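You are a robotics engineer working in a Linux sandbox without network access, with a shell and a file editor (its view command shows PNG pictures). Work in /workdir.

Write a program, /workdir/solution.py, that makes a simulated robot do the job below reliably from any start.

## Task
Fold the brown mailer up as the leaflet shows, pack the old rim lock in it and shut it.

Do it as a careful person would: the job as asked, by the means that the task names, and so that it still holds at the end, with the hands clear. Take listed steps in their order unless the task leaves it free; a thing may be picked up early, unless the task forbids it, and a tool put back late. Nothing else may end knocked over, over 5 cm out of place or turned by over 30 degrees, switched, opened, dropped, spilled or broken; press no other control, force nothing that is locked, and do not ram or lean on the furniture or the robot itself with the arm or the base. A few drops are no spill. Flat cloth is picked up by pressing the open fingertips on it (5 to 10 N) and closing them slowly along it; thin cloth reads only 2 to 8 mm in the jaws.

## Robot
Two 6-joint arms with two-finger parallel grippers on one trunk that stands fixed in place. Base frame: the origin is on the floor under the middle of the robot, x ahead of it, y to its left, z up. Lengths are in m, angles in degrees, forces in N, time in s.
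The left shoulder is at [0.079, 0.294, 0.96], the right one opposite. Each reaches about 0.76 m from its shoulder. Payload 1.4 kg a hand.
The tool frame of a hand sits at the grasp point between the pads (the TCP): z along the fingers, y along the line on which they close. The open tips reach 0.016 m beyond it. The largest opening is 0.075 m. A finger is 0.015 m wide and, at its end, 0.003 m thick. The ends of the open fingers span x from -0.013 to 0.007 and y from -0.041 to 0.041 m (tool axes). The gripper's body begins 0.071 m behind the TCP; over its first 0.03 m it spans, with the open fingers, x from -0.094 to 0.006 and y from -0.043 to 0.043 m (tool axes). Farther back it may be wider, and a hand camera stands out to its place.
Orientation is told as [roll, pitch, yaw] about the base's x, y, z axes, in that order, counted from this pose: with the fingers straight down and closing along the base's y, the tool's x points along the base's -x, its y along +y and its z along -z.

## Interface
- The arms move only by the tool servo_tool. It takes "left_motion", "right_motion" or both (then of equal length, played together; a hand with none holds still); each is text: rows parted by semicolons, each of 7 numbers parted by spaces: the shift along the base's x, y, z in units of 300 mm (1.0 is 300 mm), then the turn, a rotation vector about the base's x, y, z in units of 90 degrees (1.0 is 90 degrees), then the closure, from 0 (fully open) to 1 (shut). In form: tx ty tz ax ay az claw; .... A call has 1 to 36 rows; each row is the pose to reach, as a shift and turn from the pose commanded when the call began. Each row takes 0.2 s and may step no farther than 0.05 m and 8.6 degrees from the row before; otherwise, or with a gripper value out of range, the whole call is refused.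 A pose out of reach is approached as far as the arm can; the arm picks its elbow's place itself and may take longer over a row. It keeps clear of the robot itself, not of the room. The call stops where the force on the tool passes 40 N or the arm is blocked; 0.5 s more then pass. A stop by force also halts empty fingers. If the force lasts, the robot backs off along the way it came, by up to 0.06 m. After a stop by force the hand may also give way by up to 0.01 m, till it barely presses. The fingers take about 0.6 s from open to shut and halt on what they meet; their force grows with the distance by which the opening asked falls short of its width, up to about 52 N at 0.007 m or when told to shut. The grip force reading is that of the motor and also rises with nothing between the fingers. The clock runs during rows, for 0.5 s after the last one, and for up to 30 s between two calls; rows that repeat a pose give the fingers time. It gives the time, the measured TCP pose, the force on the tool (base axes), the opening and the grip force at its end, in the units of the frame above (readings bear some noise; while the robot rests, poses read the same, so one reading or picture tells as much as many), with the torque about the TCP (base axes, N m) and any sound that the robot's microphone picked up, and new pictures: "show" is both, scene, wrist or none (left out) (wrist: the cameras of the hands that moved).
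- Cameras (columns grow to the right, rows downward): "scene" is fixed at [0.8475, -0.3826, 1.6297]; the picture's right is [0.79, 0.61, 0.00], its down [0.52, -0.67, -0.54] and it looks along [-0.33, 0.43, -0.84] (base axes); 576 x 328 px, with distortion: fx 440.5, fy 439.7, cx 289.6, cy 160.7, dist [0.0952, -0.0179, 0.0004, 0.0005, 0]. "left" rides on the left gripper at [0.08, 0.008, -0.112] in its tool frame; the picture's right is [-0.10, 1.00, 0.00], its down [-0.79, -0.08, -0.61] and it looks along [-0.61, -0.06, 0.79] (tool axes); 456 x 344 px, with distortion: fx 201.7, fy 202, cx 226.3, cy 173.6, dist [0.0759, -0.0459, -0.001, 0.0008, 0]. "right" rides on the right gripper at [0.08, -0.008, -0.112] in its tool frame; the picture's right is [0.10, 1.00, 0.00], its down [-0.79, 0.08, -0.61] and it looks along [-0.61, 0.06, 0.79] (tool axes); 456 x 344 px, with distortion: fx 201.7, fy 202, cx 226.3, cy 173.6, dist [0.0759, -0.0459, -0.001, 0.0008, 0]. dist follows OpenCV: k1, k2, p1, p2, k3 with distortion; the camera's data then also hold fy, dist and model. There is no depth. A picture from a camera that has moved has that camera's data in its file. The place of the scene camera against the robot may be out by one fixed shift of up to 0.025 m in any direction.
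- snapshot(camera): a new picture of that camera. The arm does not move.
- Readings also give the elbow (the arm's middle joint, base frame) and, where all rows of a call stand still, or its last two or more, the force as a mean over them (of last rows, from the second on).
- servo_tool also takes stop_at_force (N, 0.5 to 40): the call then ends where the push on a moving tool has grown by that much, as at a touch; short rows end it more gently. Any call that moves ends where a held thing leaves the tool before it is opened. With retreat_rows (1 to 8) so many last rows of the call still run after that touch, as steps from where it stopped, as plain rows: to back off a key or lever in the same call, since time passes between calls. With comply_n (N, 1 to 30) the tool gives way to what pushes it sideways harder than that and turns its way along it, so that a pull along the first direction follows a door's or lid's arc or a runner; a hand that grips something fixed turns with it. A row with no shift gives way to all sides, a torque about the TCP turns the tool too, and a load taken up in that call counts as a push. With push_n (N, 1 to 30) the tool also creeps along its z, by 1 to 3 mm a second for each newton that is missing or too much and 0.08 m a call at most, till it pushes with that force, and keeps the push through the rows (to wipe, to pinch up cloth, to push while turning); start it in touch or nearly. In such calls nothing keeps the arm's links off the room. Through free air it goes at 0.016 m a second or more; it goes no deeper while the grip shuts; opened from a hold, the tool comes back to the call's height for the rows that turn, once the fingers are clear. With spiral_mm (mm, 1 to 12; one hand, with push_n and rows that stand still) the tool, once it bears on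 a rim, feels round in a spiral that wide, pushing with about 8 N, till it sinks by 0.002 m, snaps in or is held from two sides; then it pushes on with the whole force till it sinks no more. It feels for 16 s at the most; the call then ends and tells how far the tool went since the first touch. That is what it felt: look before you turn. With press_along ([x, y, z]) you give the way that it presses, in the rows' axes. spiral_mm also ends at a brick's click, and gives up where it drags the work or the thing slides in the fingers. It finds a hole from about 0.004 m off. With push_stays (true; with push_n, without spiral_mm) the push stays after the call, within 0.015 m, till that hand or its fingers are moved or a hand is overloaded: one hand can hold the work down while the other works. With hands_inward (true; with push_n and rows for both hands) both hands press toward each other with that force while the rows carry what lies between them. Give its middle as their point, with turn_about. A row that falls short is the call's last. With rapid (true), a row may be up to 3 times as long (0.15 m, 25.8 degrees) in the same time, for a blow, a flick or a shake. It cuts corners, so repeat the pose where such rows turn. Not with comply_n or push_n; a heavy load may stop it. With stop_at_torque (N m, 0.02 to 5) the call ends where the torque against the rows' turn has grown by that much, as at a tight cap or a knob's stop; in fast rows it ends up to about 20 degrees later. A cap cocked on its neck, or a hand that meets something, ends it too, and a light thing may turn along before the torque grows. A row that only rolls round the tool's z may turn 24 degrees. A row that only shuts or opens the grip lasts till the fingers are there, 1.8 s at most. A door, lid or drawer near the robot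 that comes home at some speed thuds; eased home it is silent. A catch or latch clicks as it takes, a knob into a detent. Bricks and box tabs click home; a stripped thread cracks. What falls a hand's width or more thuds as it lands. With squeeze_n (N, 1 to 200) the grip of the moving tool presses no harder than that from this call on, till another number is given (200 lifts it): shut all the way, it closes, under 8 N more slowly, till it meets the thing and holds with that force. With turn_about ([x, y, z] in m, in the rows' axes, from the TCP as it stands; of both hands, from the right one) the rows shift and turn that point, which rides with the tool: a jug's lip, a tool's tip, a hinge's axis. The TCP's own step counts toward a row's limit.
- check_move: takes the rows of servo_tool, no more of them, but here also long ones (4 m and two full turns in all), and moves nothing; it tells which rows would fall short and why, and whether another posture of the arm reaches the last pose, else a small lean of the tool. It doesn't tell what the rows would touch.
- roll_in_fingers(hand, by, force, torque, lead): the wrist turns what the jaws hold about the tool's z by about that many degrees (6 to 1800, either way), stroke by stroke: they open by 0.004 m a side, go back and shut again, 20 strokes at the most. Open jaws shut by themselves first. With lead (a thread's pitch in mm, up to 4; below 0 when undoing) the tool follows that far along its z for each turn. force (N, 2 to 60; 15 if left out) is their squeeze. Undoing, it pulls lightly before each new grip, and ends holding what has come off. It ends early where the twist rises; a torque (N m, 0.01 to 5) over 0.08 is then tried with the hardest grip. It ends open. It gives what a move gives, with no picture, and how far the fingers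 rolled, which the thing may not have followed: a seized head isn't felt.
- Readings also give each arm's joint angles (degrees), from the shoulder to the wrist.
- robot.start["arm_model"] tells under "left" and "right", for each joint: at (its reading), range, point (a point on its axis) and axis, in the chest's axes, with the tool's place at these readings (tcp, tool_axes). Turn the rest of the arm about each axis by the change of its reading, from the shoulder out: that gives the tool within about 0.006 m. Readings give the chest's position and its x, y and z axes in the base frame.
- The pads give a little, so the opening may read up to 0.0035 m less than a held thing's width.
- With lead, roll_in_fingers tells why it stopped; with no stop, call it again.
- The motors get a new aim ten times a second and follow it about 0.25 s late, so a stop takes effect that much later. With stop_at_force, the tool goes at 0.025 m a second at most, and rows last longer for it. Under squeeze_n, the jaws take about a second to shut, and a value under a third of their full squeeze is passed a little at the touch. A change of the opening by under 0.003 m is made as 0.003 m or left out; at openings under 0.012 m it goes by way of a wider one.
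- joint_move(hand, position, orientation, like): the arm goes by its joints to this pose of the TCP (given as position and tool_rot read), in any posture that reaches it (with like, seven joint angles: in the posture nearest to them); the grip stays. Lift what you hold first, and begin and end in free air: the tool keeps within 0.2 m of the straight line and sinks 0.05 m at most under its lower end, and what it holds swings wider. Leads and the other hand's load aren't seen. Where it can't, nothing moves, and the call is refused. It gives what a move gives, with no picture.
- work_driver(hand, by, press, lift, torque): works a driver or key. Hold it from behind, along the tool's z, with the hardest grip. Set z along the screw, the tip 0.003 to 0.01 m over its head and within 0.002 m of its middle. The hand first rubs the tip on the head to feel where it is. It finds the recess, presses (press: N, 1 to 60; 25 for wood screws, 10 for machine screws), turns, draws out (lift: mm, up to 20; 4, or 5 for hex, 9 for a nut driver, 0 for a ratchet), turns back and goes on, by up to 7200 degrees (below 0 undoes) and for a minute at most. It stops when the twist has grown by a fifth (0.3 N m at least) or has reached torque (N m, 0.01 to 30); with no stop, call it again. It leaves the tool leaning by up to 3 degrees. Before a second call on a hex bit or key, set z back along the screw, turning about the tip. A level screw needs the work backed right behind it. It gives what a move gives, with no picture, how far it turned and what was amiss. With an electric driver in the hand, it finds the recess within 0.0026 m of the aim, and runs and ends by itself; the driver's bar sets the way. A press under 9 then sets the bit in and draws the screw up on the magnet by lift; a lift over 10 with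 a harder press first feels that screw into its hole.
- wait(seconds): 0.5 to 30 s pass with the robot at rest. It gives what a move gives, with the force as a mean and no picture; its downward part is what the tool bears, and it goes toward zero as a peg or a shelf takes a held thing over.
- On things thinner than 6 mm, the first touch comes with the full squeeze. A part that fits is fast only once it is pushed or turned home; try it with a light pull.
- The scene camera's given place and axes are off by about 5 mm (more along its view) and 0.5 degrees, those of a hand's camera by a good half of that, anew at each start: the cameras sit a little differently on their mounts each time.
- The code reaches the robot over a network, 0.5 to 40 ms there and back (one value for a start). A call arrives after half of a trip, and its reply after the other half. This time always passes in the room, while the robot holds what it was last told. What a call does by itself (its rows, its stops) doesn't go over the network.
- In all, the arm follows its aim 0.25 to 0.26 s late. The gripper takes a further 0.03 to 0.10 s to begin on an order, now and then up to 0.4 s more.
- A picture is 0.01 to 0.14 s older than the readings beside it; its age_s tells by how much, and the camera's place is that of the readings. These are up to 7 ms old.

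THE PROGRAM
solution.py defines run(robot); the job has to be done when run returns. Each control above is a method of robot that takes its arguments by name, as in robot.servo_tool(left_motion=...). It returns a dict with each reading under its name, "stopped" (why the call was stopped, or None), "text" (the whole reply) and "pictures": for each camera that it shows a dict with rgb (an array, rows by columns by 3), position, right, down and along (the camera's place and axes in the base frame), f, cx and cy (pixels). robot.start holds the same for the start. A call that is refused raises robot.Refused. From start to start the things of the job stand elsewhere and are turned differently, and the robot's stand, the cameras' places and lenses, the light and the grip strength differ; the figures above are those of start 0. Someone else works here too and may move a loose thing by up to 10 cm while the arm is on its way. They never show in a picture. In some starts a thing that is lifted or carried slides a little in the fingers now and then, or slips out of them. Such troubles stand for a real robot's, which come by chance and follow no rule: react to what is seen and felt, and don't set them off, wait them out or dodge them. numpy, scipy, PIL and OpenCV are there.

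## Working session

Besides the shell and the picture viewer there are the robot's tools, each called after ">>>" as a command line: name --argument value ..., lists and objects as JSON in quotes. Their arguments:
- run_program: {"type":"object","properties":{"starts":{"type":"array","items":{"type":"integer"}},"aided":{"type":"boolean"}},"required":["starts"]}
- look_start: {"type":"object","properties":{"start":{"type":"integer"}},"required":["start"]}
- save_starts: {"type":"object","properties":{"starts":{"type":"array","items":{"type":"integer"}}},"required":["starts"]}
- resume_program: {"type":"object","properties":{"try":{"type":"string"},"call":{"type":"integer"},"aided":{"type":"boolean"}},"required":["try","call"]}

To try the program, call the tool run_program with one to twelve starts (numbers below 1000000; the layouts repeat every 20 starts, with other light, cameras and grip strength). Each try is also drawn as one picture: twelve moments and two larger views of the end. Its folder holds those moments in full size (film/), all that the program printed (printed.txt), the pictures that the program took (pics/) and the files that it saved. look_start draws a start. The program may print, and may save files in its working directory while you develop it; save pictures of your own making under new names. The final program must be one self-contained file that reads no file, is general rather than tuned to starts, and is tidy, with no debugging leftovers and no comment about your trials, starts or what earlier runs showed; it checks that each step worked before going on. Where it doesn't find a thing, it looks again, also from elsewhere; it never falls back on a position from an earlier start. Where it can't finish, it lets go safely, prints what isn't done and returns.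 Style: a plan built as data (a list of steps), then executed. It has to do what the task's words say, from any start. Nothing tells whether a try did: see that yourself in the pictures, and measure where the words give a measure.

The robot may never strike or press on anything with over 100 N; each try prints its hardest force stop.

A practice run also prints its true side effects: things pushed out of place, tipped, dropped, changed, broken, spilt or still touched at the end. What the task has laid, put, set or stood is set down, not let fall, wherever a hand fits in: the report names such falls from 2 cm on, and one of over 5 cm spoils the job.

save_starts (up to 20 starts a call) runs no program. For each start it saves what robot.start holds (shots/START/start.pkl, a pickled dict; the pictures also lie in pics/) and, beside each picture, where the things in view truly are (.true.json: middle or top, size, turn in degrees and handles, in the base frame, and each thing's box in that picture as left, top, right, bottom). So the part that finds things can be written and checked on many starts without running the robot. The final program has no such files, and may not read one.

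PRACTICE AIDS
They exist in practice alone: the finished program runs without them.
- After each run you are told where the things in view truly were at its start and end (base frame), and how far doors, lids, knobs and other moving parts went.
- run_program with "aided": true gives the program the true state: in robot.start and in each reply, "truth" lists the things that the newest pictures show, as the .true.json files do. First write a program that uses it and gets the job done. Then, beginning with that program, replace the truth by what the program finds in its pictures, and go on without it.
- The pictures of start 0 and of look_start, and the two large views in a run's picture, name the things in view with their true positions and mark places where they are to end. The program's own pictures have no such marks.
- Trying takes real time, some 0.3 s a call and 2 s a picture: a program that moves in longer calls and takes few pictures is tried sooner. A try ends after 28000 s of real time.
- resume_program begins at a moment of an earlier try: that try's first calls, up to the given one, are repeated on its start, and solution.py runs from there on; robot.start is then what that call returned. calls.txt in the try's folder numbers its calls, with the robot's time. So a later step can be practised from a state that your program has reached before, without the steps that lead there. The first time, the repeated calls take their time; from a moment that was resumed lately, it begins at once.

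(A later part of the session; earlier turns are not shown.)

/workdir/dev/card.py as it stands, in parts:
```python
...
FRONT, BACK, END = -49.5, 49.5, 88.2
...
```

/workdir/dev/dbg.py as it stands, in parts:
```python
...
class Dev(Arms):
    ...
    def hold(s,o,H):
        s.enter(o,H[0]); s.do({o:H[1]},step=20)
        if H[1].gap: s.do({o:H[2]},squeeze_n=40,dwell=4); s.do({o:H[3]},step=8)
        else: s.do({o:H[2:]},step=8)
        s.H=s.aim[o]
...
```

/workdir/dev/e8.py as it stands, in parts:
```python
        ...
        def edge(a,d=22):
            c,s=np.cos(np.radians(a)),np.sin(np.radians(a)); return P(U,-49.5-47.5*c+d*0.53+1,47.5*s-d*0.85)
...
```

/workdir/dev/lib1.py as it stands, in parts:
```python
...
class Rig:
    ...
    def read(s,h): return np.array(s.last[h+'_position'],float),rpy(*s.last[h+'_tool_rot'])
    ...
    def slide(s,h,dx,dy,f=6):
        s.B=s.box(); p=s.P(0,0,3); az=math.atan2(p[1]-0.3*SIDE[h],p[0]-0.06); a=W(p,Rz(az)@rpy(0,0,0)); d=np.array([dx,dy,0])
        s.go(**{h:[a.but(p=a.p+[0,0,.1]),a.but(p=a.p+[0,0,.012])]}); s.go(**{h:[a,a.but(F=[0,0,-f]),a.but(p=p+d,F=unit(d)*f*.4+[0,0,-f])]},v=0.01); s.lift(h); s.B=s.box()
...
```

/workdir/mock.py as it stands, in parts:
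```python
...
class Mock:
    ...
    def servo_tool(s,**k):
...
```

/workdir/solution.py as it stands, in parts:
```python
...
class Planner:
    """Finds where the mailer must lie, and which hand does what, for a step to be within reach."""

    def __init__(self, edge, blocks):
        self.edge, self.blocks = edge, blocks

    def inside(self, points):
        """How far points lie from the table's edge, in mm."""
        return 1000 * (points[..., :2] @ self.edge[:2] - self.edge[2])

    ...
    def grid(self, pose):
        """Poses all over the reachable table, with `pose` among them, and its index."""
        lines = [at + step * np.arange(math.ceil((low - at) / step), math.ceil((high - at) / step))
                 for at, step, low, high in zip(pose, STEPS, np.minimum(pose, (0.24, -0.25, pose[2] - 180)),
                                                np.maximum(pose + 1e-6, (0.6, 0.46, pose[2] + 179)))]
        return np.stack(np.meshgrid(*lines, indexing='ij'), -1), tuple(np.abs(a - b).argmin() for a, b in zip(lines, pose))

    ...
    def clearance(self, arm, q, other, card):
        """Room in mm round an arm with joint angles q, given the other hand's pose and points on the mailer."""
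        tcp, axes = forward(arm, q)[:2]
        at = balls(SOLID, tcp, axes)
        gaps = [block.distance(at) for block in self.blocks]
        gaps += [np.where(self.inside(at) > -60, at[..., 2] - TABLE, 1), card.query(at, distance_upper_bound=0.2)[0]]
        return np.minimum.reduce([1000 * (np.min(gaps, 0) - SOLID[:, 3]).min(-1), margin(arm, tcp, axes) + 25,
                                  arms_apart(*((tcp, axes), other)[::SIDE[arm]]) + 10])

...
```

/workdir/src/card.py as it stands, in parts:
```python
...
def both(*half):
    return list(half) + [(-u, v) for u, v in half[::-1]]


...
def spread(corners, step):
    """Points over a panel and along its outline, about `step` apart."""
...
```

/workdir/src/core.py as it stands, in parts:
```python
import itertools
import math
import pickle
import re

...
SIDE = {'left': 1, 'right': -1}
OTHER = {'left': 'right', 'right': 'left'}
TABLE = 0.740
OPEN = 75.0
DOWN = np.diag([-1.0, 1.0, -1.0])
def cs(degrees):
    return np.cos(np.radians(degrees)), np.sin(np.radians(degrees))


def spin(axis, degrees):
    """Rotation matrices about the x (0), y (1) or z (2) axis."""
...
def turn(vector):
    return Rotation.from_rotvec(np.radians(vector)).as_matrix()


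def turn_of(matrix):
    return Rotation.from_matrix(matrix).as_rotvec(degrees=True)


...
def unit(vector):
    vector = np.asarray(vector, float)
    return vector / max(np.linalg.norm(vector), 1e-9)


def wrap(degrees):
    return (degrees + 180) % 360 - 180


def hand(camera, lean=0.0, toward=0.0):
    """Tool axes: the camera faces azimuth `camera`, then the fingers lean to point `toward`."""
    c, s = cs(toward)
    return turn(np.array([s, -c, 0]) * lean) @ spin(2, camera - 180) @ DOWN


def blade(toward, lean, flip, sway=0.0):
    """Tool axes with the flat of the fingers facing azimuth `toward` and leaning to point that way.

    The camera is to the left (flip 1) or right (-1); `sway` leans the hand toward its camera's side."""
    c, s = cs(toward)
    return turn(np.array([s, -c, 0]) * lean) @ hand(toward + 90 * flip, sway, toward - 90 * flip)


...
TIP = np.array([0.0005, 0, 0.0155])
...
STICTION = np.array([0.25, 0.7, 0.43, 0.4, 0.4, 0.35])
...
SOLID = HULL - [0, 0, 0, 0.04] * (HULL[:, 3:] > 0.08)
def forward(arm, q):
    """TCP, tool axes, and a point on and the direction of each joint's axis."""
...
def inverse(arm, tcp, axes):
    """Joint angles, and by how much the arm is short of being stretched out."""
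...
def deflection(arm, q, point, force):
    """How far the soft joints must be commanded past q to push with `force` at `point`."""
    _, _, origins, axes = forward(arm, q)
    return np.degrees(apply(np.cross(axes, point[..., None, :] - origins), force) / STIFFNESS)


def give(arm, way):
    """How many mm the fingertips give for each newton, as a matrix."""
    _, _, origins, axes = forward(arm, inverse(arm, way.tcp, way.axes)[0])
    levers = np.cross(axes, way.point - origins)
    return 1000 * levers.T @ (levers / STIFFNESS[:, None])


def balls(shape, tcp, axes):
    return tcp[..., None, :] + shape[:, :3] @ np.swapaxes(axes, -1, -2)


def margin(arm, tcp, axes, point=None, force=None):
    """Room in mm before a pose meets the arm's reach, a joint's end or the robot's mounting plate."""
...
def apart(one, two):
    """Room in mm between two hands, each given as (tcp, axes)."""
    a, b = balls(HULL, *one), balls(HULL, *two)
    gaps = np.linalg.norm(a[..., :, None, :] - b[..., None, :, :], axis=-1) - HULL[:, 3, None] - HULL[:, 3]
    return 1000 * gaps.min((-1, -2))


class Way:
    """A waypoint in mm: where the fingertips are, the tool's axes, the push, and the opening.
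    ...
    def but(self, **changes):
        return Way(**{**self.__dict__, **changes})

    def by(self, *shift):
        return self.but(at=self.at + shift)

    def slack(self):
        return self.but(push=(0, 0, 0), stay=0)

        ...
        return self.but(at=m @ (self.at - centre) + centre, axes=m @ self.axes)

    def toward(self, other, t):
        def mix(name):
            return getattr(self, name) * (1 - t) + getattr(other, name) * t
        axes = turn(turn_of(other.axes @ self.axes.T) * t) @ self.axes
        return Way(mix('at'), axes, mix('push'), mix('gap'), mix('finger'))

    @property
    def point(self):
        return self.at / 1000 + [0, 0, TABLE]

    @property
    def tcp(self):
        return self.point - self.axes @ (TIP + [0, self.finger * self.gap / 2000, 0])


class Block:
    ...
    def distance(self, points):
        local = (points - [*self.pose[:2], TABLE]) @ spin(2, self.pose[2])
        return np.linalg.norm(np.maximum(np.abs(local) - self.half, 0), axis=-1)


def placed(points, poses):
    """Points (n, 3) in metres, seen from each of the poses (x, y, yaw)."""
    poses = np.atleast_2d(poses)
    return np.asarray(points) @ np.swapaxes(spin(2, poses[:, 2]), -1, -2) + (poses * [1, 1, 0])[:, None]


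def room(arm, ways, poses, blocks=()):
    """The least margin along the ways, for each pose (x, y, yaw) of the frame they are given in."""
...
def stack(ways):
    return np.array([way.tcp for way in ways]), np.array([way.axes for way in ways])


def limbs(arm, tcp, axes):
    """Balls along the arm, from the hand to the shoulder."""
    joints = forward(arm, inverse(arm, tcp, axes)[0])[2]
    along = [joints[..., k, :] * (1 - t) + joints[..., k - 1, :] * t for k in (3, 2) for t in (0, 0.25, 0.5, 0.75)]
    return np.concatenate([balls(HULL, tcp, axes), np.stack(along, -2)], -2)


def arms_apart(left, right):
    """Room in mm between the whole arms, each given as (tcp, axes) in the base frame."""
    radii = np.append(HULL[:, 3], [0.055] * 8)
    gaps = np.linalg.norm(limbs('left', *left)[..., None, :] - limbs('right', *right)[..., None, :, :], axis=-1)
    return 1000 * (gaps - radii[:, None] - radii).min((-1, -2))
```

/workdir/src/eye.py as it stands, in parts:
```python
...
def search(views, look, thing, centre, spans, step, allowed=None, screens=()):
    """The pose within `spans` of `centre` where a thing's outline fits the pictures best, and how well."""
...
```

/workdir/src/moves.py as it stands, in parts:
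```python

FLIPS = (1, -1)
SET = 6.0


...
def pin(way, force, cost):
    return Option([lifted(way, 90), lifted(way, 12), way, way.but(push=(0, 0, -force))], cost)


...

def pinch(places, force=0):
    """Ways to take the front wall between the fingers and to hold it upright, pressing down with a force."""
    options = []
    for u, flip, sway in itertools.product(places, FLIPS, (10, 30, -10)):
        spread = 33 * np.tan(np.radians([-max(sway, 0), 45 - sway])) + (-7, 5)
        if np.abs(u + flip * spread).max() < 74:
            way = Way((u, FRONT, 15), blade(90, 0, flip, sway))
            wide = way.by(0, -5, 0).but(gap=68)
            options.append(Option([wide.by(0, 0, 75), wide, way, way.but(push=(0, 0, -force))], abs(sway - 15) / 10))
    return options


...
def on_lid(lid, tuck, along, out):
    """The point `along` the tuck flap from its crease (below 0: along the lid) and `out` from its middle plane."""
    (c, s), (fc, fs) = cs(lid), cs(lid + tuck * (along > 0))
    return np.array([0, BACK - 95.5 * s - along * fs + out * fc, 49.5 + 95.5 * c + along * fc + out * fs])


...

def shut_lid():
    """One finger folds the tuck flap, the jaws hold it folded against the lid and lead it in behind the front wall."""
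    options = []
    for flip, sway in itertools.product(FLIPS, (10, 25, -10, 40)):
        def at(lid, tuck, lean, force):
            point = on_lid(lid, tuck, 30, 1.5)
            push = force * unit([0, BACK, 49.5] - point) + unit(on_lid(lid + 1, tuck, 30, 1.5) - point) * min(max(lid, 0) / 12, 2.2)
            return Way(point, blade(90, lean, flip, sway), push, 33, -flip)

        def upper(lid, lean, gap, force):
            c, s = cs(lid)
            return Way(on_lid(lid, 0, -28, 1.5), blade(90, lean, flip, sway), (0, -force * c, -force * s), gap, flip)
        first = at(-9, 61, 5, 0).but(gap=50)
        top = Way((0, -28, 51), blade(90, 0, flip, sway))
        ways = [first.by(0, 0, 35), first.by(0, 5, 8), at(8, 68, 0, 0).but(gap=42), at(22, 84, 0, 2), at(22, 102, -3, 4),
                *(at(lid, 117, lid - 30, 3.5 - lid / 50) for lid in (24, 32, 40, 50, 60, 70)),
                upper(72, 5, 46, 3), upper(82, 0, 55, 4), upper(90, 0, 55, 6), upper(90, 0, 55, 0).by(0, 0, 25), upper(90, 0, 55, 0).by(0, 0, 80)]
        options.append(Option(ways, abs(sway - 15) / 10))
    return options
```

```bash
cd /workdir && cat > src/rig.py <<'E'


class Trouble(Exception):
    """Something did not go as planned."""


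class Arms:
    """Moves the hands along waypoints, making up for the joints' offsets, friction and softness."""

    def __init__(self, robot):
        self.robot, self.last, self.clicks, self.adrift = robot, robot.start, 0, set()
        self.offset = {arm: np.zeros(6) for arm in SIDE}
        self.heading = {arm: np.zeros(6) for arm in SIDE}
        self.command = {arm: self.reading(arm) for arm in SIDE}
        self.aim = {arm: self.where(arm, Way((0, 0, 0), DOWN, gap=OPEN)) for arm in SIDE}

    def reading(self, arm):
        axes = Rotation.from_euler('xyz', self.last[arm + '_tool_rot'], degrees=True).as_matrix() @ DOWN
        return np.array(self.last[arm + '_position'], float), axes

    def pose(self, arm):
        return forward(arm, inverse(arm, *self.reading(arm))[0] + self.offset[arm])[:2]

    def where(self, arm, like=None):
        like = like or self.aim[arm]
        return like.slack().holding(*self.pose(arm))

    def width(self, arm):
        return 1000 * self.last[arm + '_width']

    def go(self, paths, step=30.0, swing=7.0, dwell=0, laden=False, **options):
        """Both hands run through their waypoints together, at most `step` mm and `swing` degrees a row."""
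        paths = {arm: [self.aim[arm]] + ([ways] if isinstance(ways, Way) else list(ways))
                 for arm, ways in paths.items()}
        rows = {arm: [] for arm in paths}
        for k in range(max(map(len, paths.values())) - 1):
            legs = {arm: (ways[min(k, len(ways) - 1)], ways[min(k + 1, len(ways) - 1)]) for arm, ways in paths.items()}
            count = max(math.ceil(max(1000 * np.linalg.norm(b.tcp - a.tcp) / step,
                                      np.linalg.norm(turn_of(b.axes @ a.axes.T)) / swing, 0.2)
                                  + np.linalg.norm(b.push - a.push) / 4 - 0.1) for a, b in legs.values())
            pause = round(5 * max(ways[k + 1].stay for ways in paths.values() if k + 1 < len(ways)))
            for arm, (a, b) in legs.items():
                rows[arm] += [a.toward(b, (i + 1) / count) for i in range(count)] + [a.toward(b, 1)] * pause
        orders = self.split({arm: self.orders(arm, ways + ways[-1:] * dwell) for arm, ways in rows.items()})
        self.aim.update({arm: ways[-1] for arm, ways in rows.items()})
        while any(orders.values()):
            done = self.send({arm: some[:36] for arm, some in orders.items()}, laden, options)
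            orders = self.split({arm: some[done:] for arm, some in orders.items()})

    def track(self, arm, ways, most=6.0, within=2.5, **options):
        """Brings the fingertips to each waypoint in turn, pushing up to `most` newtons harder to get there."""
        extra = np.zeros(3)
        for way in ways:
            extra = extra / 2
            for _ in range(4):
                self.go({arm: way.but(push=way.push + extra)}, **options)
                miss = way.at - self.where(arm).at
                if np.linalg.norm(miss) < within:
                    break
                extra = extra + 0.8 * np.linalg.solve(give(arm, way) + np.eye(3), miss)
                extra *= min(1, most / np.linalg.norm(extra))
            if np.linalg.norm(miss) > 10:
                return False
        return True

    def settle(self, arm):
        """In free air: tells the arm its pose outright, if a call was cut short since it was last told."""
        if arm in self.adrift:
            tcp, axes = self.command[arm]
            rot = Rotation.from_matrix(axes @ DOWN).as_euler('xyz', degrees=True)
            like = np.insert(inverse(arm, tcp, axes)[0], 2, 0)
            with contextlib.suppress(self.robot.Refused):
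                self.last = self.robot.joint_move(hand=arm, position=list(tcp), orientation=list(rot), like=list(like))
                self.adrift.remove(arm)

    def orders(self, arm, ways):
        before, orders = self.aim[arm].joints(arm), []
        for way in ways:
            q = way.joints(arm)
            self.heading[arm] = np.clip(self.heading[arm] + (q - before) / 0.2, -1, 1)
            before = q
            q = q - self.offset[arm] + STICTION * self.heading[arm] + deflection(arm, q, way.point, way.push)
            orders.append((*forward(arm, q)[:2], float(np.clip(1 - way.gap / OPEN, 0, 1))))
        return orders

    def split(self, orders):
        """Divides the rows that step farther than a row may."""
        done = {arm: [(*self.command[arm], None)] for arm in orders}
        for row in zip(*orders.values()):
            legs = [(done[arm][-1], order) for arm, order in zip(orders, row)]
            count = 1 + int(max(max(np.linalg.norm(b[0] - a[0]) / 0.049, np.linalg.norm(turn_of(b[1] @ a[1].T)) / 8.4)
                                for a, b in legs))
            for arm, (a, b) in zip(orders, legs):
                done[arm] += [(a[0] + (b[0] - a[0]) * t, turn(turn_of(b[1] @ a[1].T) * t) @ a[1], b[2])
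                              for t in np.arange(1, count + 1) / count]
        return {arm: some[1:] for arm, some in done.items()}

    def send(self, orders, laden, options):
        """Plays the rows, and tells how many of them are done with."""
        motions = {}
        for arm, some in orders.items():
            tcp, axes = self.command[arm]
            rows = [(*(p - tcp) / 0.3, *turn_of(m @ axes.T) / 90, claw) for p, m, claw in some]
            motions[arm + '_motion'] = ';'.join(' '.join('%.6f' % x for x in row) for row in rows)
        self.last = self.robot.servo_tool(**motions, **options)
        stop, text = self.last['stopped'], self.last['text']
        self.clicks += 'heard: click' in text
        self.command.update({arm: self.reading(arm) if stop else some[-1][:2] for arm, some in orders.items()})
        self.adrift |= {arm for arm in orders if stop or arm + ' hand out of reach' in text}
        if any(float(short) > 0.015 for short in re.findall(r'short by ([\d.]+) m', text)):
            raise Trouble('a pose was out of reach')
        if stop and (laden or 'left the tool' not in stop):
            raise Trouble(stop)
        return max(int(re.search(r'row (\d+)', stop)[1]) - 1, 1) if stop else 36
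E
python - <<'E'
s=open('/workdir/src/core.py').read()
s=s.replace("import itertools\nimport math\nimport pickle\nimport re","import contextlib\nimport itertools\nimport math\nimport re")
s=s.replace("forward(arm, inverse(arm, way.tcp, way.axes)[0])\n    levers","forward(arm, way.joints(arm))\n    levers")
s=s.replace('''    @property
    def point(self):''','''    def holding(self, tcp, axes):
        """The same waypoint with the tool at this pose."""
        point = tcp + axes @ (TIP + [0, self.finger * self.gap / 2000, 0])
        return self.but(at=(point - [0, 0, TABLE]) * 1000, axes=axes)

    def joints(self, arm):
        return inverse(arm, self.tcp, self.axes)[0]

    @property
    def point(self):''')
open('/workdir/src/core.py','w').write(s)
E
cat > src/plan.py <<'E'


# ---------------------------------------------------------------- planning

AMPLE, ENOUGH = 25.0, 8.0
STEPS = (0.025, 0.025, 15.0)
NEIGHBOURS = [(1, 0, 0), (-1, 0, 0), (0, 1, 0), (0, -1, 0), (0, 0, 1), (0, 0, -1)]
LENS, SIGHT = np.array([0.08, 0, -0.112]), np.array([-0.34, 0, 0.94])
GAZES = np.array([hand(camera, lean, toward) for camera in range(0, 360, 30) for lean in (0, 15, 30, 45)
                  for toward in range(0, 360 if lean else 1, 30)])


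def outline(*half):
    """Points along a half outline in mm and along its mirror image, on the table."""
    return spread(both(*half), 40) / 1000 + (0, 0, TABLE)


def border(*half):
    corners = both(*half)
    points = [np.linspace(a, b, 1 + int(math.dist(a, b) / 40), endpoint=False) for a, b in zip(corners[-1:] + corners, corners)]
    return np.insert(np.concatenate(points) / 1000, 2, TABLE, 1)


BASE = border((88, -49), (88, 49))
WHOLE = border((110, -97), (193, -45), (193, 45), (131, 80), (116, 173), (73, 236))
WALLED = border((131, -60), (193, -45), (193, 45), (131, 70))
TRAY = border((92, -55), (110, 90))


class Option:
    """One way for a hand to do its part: waypoints in the frame of a thing, and how much less it is liked."""

    def __init__(self, ways, cost=0.0):
        self.ways, self.cost = ways, cost
        picks = np.unique(np.linspace(0, len(ways) - 1, 9).round().astype(int))
        self.keys = [ways[k] for k in picks]

    def mirror(self, x=1, y=1):
        return Option([way.mirror(x, y) for way in self.ways], self.cost)


def smoothed(route):
    """The poses of a route with its corners rounded."""
    route = np.array(route)
    route[:, 2] = np.unwrap(route[:, 2], period=360)
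    for _ in range(3):
        route[1:-1] = (route[:-2] + 2 * route[1:-1] + route[2:]) / 4
    return route


def off_line(points, a, b):
    """How far points lie from the line of sight from a to b."""
    along = np.clip(((points - a) * (b - a)).sum(-1, keepdims=True) / ((b - a) ** 2).sum(-1, keepdims=True), 0, 1)
    return np.linalg.norm(points - a - along * (b - a), axis=-1)


class Planner:
    """Finds where the mailer must lie, and which hand does what, for a step to be within reach."""

    def __init__(self, edge, blocks):
        self.edge, self.blocks = edge, blocks

    def inside(self, points):
        """How far points lie from the table's edge, in mm."""
        return 1000 * (points[..., :2] @ self.edge[:2] - self.edge[2])

    def allowed(self, poses, shape):
        """Room in mm round the mailer, and from its base to the table's edge."""
        points = placed(shape, poses)
        gaps = [block.distance(points).min(-1) for block in self.blocks] + [points[..., 0].min(-1) - 0.11]
        return np.minimum(self.inside(placed(BASE, poses)).min(-1) + 10, 1000 * np.min(gaps, 0)) - 15

    def overhang(self, poses):
        """How far the middle of the flat front wall stands out over the table's edge, and how askew it is."""
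        askew = wrap(poses[:, 2] + 90 - np.degrees(np.arctan2(self.edge[1], self.edge[0])))
        return -self.inside(placed([(0, -0.097, 0)], poses)[:, 0]), askew

    def grid(self, pose):
        """Poses all over the reachable table, with `pose` among them, and its index."""
        lines = [at + step * np.arange(math.ceil((low - at) / step), math.ceil((high - at) / step))
                 for at, step, low, high in zip(pose, STEPS, np.minimum(pose, (0.22, -0.25, pose[2] - 180)),
                                                np.maximum(pose + 1e-6, (0.6, 0.46, pose[2] + 179)))]
        index = tuple(np.abs(line - at).argmin() for line, at in zip(lines, pose))
        return np.stack(np.meshgrid(*lines, indexing='ij'), -1), index

    def trips(self, pose, shape, grasps, most=180):
        """The poses that the mailer can be slid to, what that costs, and a function that gives a trip's first leg."""
        grid, start = self.grid(pose)
        poses = grid.reshape(-1, 3)
        allowed = self.allowed(poses, shape)
        worst = min(-10, allowed.reshape(grid.shape[:3])[start] - 10)
        near = np.flatnonzero((allowed > worst) & (np.abs(poses[:, 2] - pose[2]) <= most))
        toll = np.full((2 * len(grasps), len(poses)), np.inf, np.float32)
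        margins = np.concatenate([self.margins(arm, grasps, poses[near]) for arm in SIDE])
        tolls = 0.5 + np.maximum(15 - margins, 0) / 5 + np.maximum(-allowed[near], 0) / 3
        toll[:, near] = np.where(margins > 0, tolls, np.inf)
        toll = toll.reshape(-1, *grid.shape[:3])
        change = np.array([6 + grasp.cost for grasp in grasps] * 2, np.float32)[:, None, None, None]
        change = np.where(np.isfinite(toll), change, np.inf)
        cost, loose = np.full_like(toll, np.inf), np.full(grid.shape[:3], np.inf, np.float32)
        loose[start] = 0
        for _ in range(80):
            wide = np.pad(cost, ((0, 0), (1, 1), (1, 1), (0, 0)), constant_values=np.inf)
            before = np.minimum.reduce([wide[:, 2:, 1:-1], wide[:, :-2, 1:-1], wide[:, 1:-1, 2:], wide[:, 1:-1, :-2],
                                        np.roll(cost, 1, 3), np.roll(cost, -1, 3), loose + change])
            if np.array_equal(cost, before + toll):
                break
            cost = before + toll
            loose = np.minimum(loose, cost.min(0))

        def first_leg(index, goal):
            at, route = np.unravel_index(index, loose.shape), [goal]
            while True:
                k = cost[(slice(None), *at)].argmin()
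                while True:
                    steps = [(at[0] + i, at[1] + j, (at[2] + n) % loose.shape[2]) for i, j, n in NEIGHBOURS
                             if 0 <= at[0] + i < loose.shape[0] and 0 <= at[1] + j < loose.shape[1]]
                    step = min(steps, key=lambda entry: cost[k][entry])
                    if loose[at] + change[k][at] <= cost[k][step]:
                        break
                    at = step
                    route.insert(0, grid[at])
                if at == start:
                    return list(SIDE)[k // len(grasps)], grasps[k % len(grasps)], route
                route = [grid[at]]

        return poses, cost.min(0).ravel(), first_leg

    def margins(self, arm, options, poses):
        near = np.hypot(poses[:, 0] - 0.06, poses[:, 1] - 0.3 * SIDE[arm]) < 0.8
        margins = np.full((len(options), len(poses)), -99.0)
        if near.any():
            margins[:, near] = [room(arm, option.keys, poses[near], self.blocks) for option in options]
        return margins

    def rank(self, work, hold, poses):
        """For each pose the best (score, margin, working arm, its option, the other arm's option if it holds)."""
        best = np.full((len(poses), 5), -999.0)
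        clear = np.array([[apart(stack(a.keys), stack(b.ways[-1:])).min() + 10 for b in hold] or [AMPLE] for a in work])
        cost = np.add.outer([a.cost for a in work], [b.cost for b in hold] or [0])
        for side, arm in enumerate(SIDE):
            one = self.margins(arm, work, poses)
            two = self.margins(OTHER[arm], hold, poses) if hold else [AMPLE]
            for i, j in itertools.product(range(len(work)), range(len(two))):
                least = np.minimum(np.minimum(one[i], two[j]), min(clear[i, j], AMPLE))
                some = np.flatnonzero((least - cost[i, j] > best[:, 0]) & (least > -5))
                least = least[some]
                if hold and len(some):
                    ends = [(placed(tcp, poses[some]), spin(2, poses[some, 2])[:, None] @ axes)
                            for tcp, axes in (stack(work[i].keys[::2]), stack(hold[j].ways[-1:]))]
                    least = np.minimum(least, arms_apart(*ends[::SIDE[arm]]).min(-1) + 10)
                rows = np.column_stack([least - cost[i, j], least, np.tile([side, i, j], (len(some), 1))])
                better = rows[:, 0] > best[some, 0]
                best[some[better]] = rows[better]
        return best

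    def clearance(self, arm, q, other, card):
        """Room in mm round an arm with joint angles q, given the other hand's pose and points on the mailer."""
        tcp, axes = forward(arm, q)[:2]
        at = balls(SOLID, tcp, axes)
        gaps = [block.distance(at) for block in self.blocks]
        gaps += [np.where(self.inside(at) > -60, at[..., 2] - TABLE, 1), card.query(at, distance_upper_bound=0.2)[0]]
        return np.minimum.reduce([1000 * (np.min(gaps, 0) - SOLID[:, 3]).min(-1), margin(arm, tcp, axes) + 25,
                                  arms_apart(*((tcp, axes), other)[::SIDE[arm]]) + 10])

    def route(self, arm, a, b, other, card):
        """Joint angles along a free way from a to b, and the least room on it."""
        card, random, t = cKDTree(card), np.random.default_rng(0), np.linspace(0, 1, 25)[:, None]
        shapes = np.stack([3 * t * (1 - t) ** 2, 3 * t * t * (1 - t)])
        allowance = np.maximum(35 - self.clearance(arm, np.array([a, b]), other, card), 0) * np.hstack([1 - t, t]) ** 6
        bends, best = np.zeros((1, 2, 1, 6)), (-np.inf,)
        for scatter in (30, 30, 20, 12, 6, 0):
            paths = a + (b - a) * t + (bends * shapes).sum(1)
            least = np.minimum(self.clearance(arm, paths, other, card) + allowance.sum(1), 30).min(-1)
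            score = least - np.abs(np.diff(paths, axis=1)).sum((1, 2)) / 40
            k = score.argmax()
            best = max(best, (score[k], least[k], paths[k], bends[k]), key=lambda entry: entry[0])
            if best[1] >= 30 and not best[3].any():
                break
            bends = best[3] + random.normal(0, scatter, (120, 2, 1, 6))
        return best[2], best[1]

    def perches(self, arm, target, others, card, scene):
        """Joint angles with which the hand's camera sees a point, and how well each keeps out of the way."""
        axes, far = np.repeat(GAZES, 3, 0), np.tile([[0.31], [0.38], [0.45]], (len(GAZES), 1))
        tcp = target - far * (axes @ SIGHT) - axes @ LENS
        some = (margin(arm, tcp, axes) > 12) & ((axes @ SIGHT)[:, 2] < -0.55)
        tcp, axes, card = tcp[some], axes[some], cKDTree(card)
        q = inverse(arm, tcp, axes)[0]
        least = np.min([self.clearance(arm, q, other, card) for other in zip(*others)], 0)
        sight = off_line(limbs(OTHER[arm], others[0][0], others[1][0]), (tcp + axes @ LENS)[:, None], target).min(-1)
        shade = off_line(limbs(arm, tcp, axes), scene, target).min(-1)
        return q, 3 * np.minimum(least - 35, 0) + 200 * (np.minimum(sight, 0.15) + np.minimum(shade, 0.17))
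E
python - <<'E'
s=open('/workdir/src/plan.py').read()
a=s.index("def outline(*half):"); b=s.index("def border(")
s=s[:a]+s[b:]
s=s.replace("def border(*half):\n","def border(*half):\n    \"\"\"Points on the table along an outline, of which one half is given in mm.\"\"\"\n")
open('/workdir/src/plan.py','w').write(s)
s=open('/workdir/src/moves.py').read()
s=s.replace("\n\nFLIPS = (1, -1)","\n\n# ---------------------------------------------------------------- the hands' moves, in the mailer's frame\n\nFLIPS = (1, -1)",1) if s.startswith("\n\nFLIPS") else s
s=s.replace('''def pinch(places''','''def slide(places, force=10):
    """Ways to press on a flat thing with both fingertips, so that it follows the hand over the table."""
    return [pin(Way(place, hand(camera, sway, camera + 180), gap=50), force, abs(sway - 15) / 20 + k)
            for k, place in enumerate(places) for camera in range(0, 360, 60) for sway in (10, 35)]


def pinch(places''')
a=s.index("def shut_lid():")
s=s[:a]+'''def shut_lid():
    """One finger folds the tuck flap, the jaws hold it folded against the lid and lead it in behind the front wall."""
    options = []
    for flip, sway in itertools.product(FLIPS, (10, 25, -10, 40)):
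        def at(lid, tuck, lean, inward=0.0, onward=0.0, gap=33):
            point = on_lid(lid, tuck, 30, 1.5)
            push = inward * unit([0, BACK, 49.5] - point) + onward * unit(on_lid(lid + 1, tuck, 30, 1.5) - point)
            return Way(point, blade(90, lean, flip, sway), push, gap, -flip)

        def upper(lid, lean, gap, force):
            c, s = cs(lid)
            return Way(on_lid(lid, 0, -28, 1.5), blade(90, lean, flip, sway), (0, -force * c, -force * s), gap, flip)
        first, last = at(-9, 61, 5, gap=50), upper(90, 0, 55, 0)
        ways = [first.by(0, 0, 35), first.by(0, 5, 8), at(8, 68, 0, 0, 0.7, 42), at(22, 84, 0, 2, 1.8), at(22, 102, -3, 4, 1.8),
                at(24, 117, -6, 3.8, 1.5), at(32, 117, 2, 2.5, 2.8), at(40, 117, 10, 1.5, 3.8), at(50, 117, 20, 0.9, 4),
                at(60, 117, 30, 0.5, 3.9), at(70, 117, 40, 0.3, 3.1),
                upper(72, 5, 46, 3), upper(82, 0, 55, 4), upper(90, 0, 55, 6), last.by(0, 0, 25), last.by(0, 0, 80)]
        options.append(Option(ways, abs(sway - 15) / 10))
    return options
'''
open('/workdir/src/moves.py','w').write(s)
E
head -5 src/moves.py
```

```text
# ---------------------------------------------------------------- the hands' moves, in the mailer's frame

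FLIPS = (1, -1)
```

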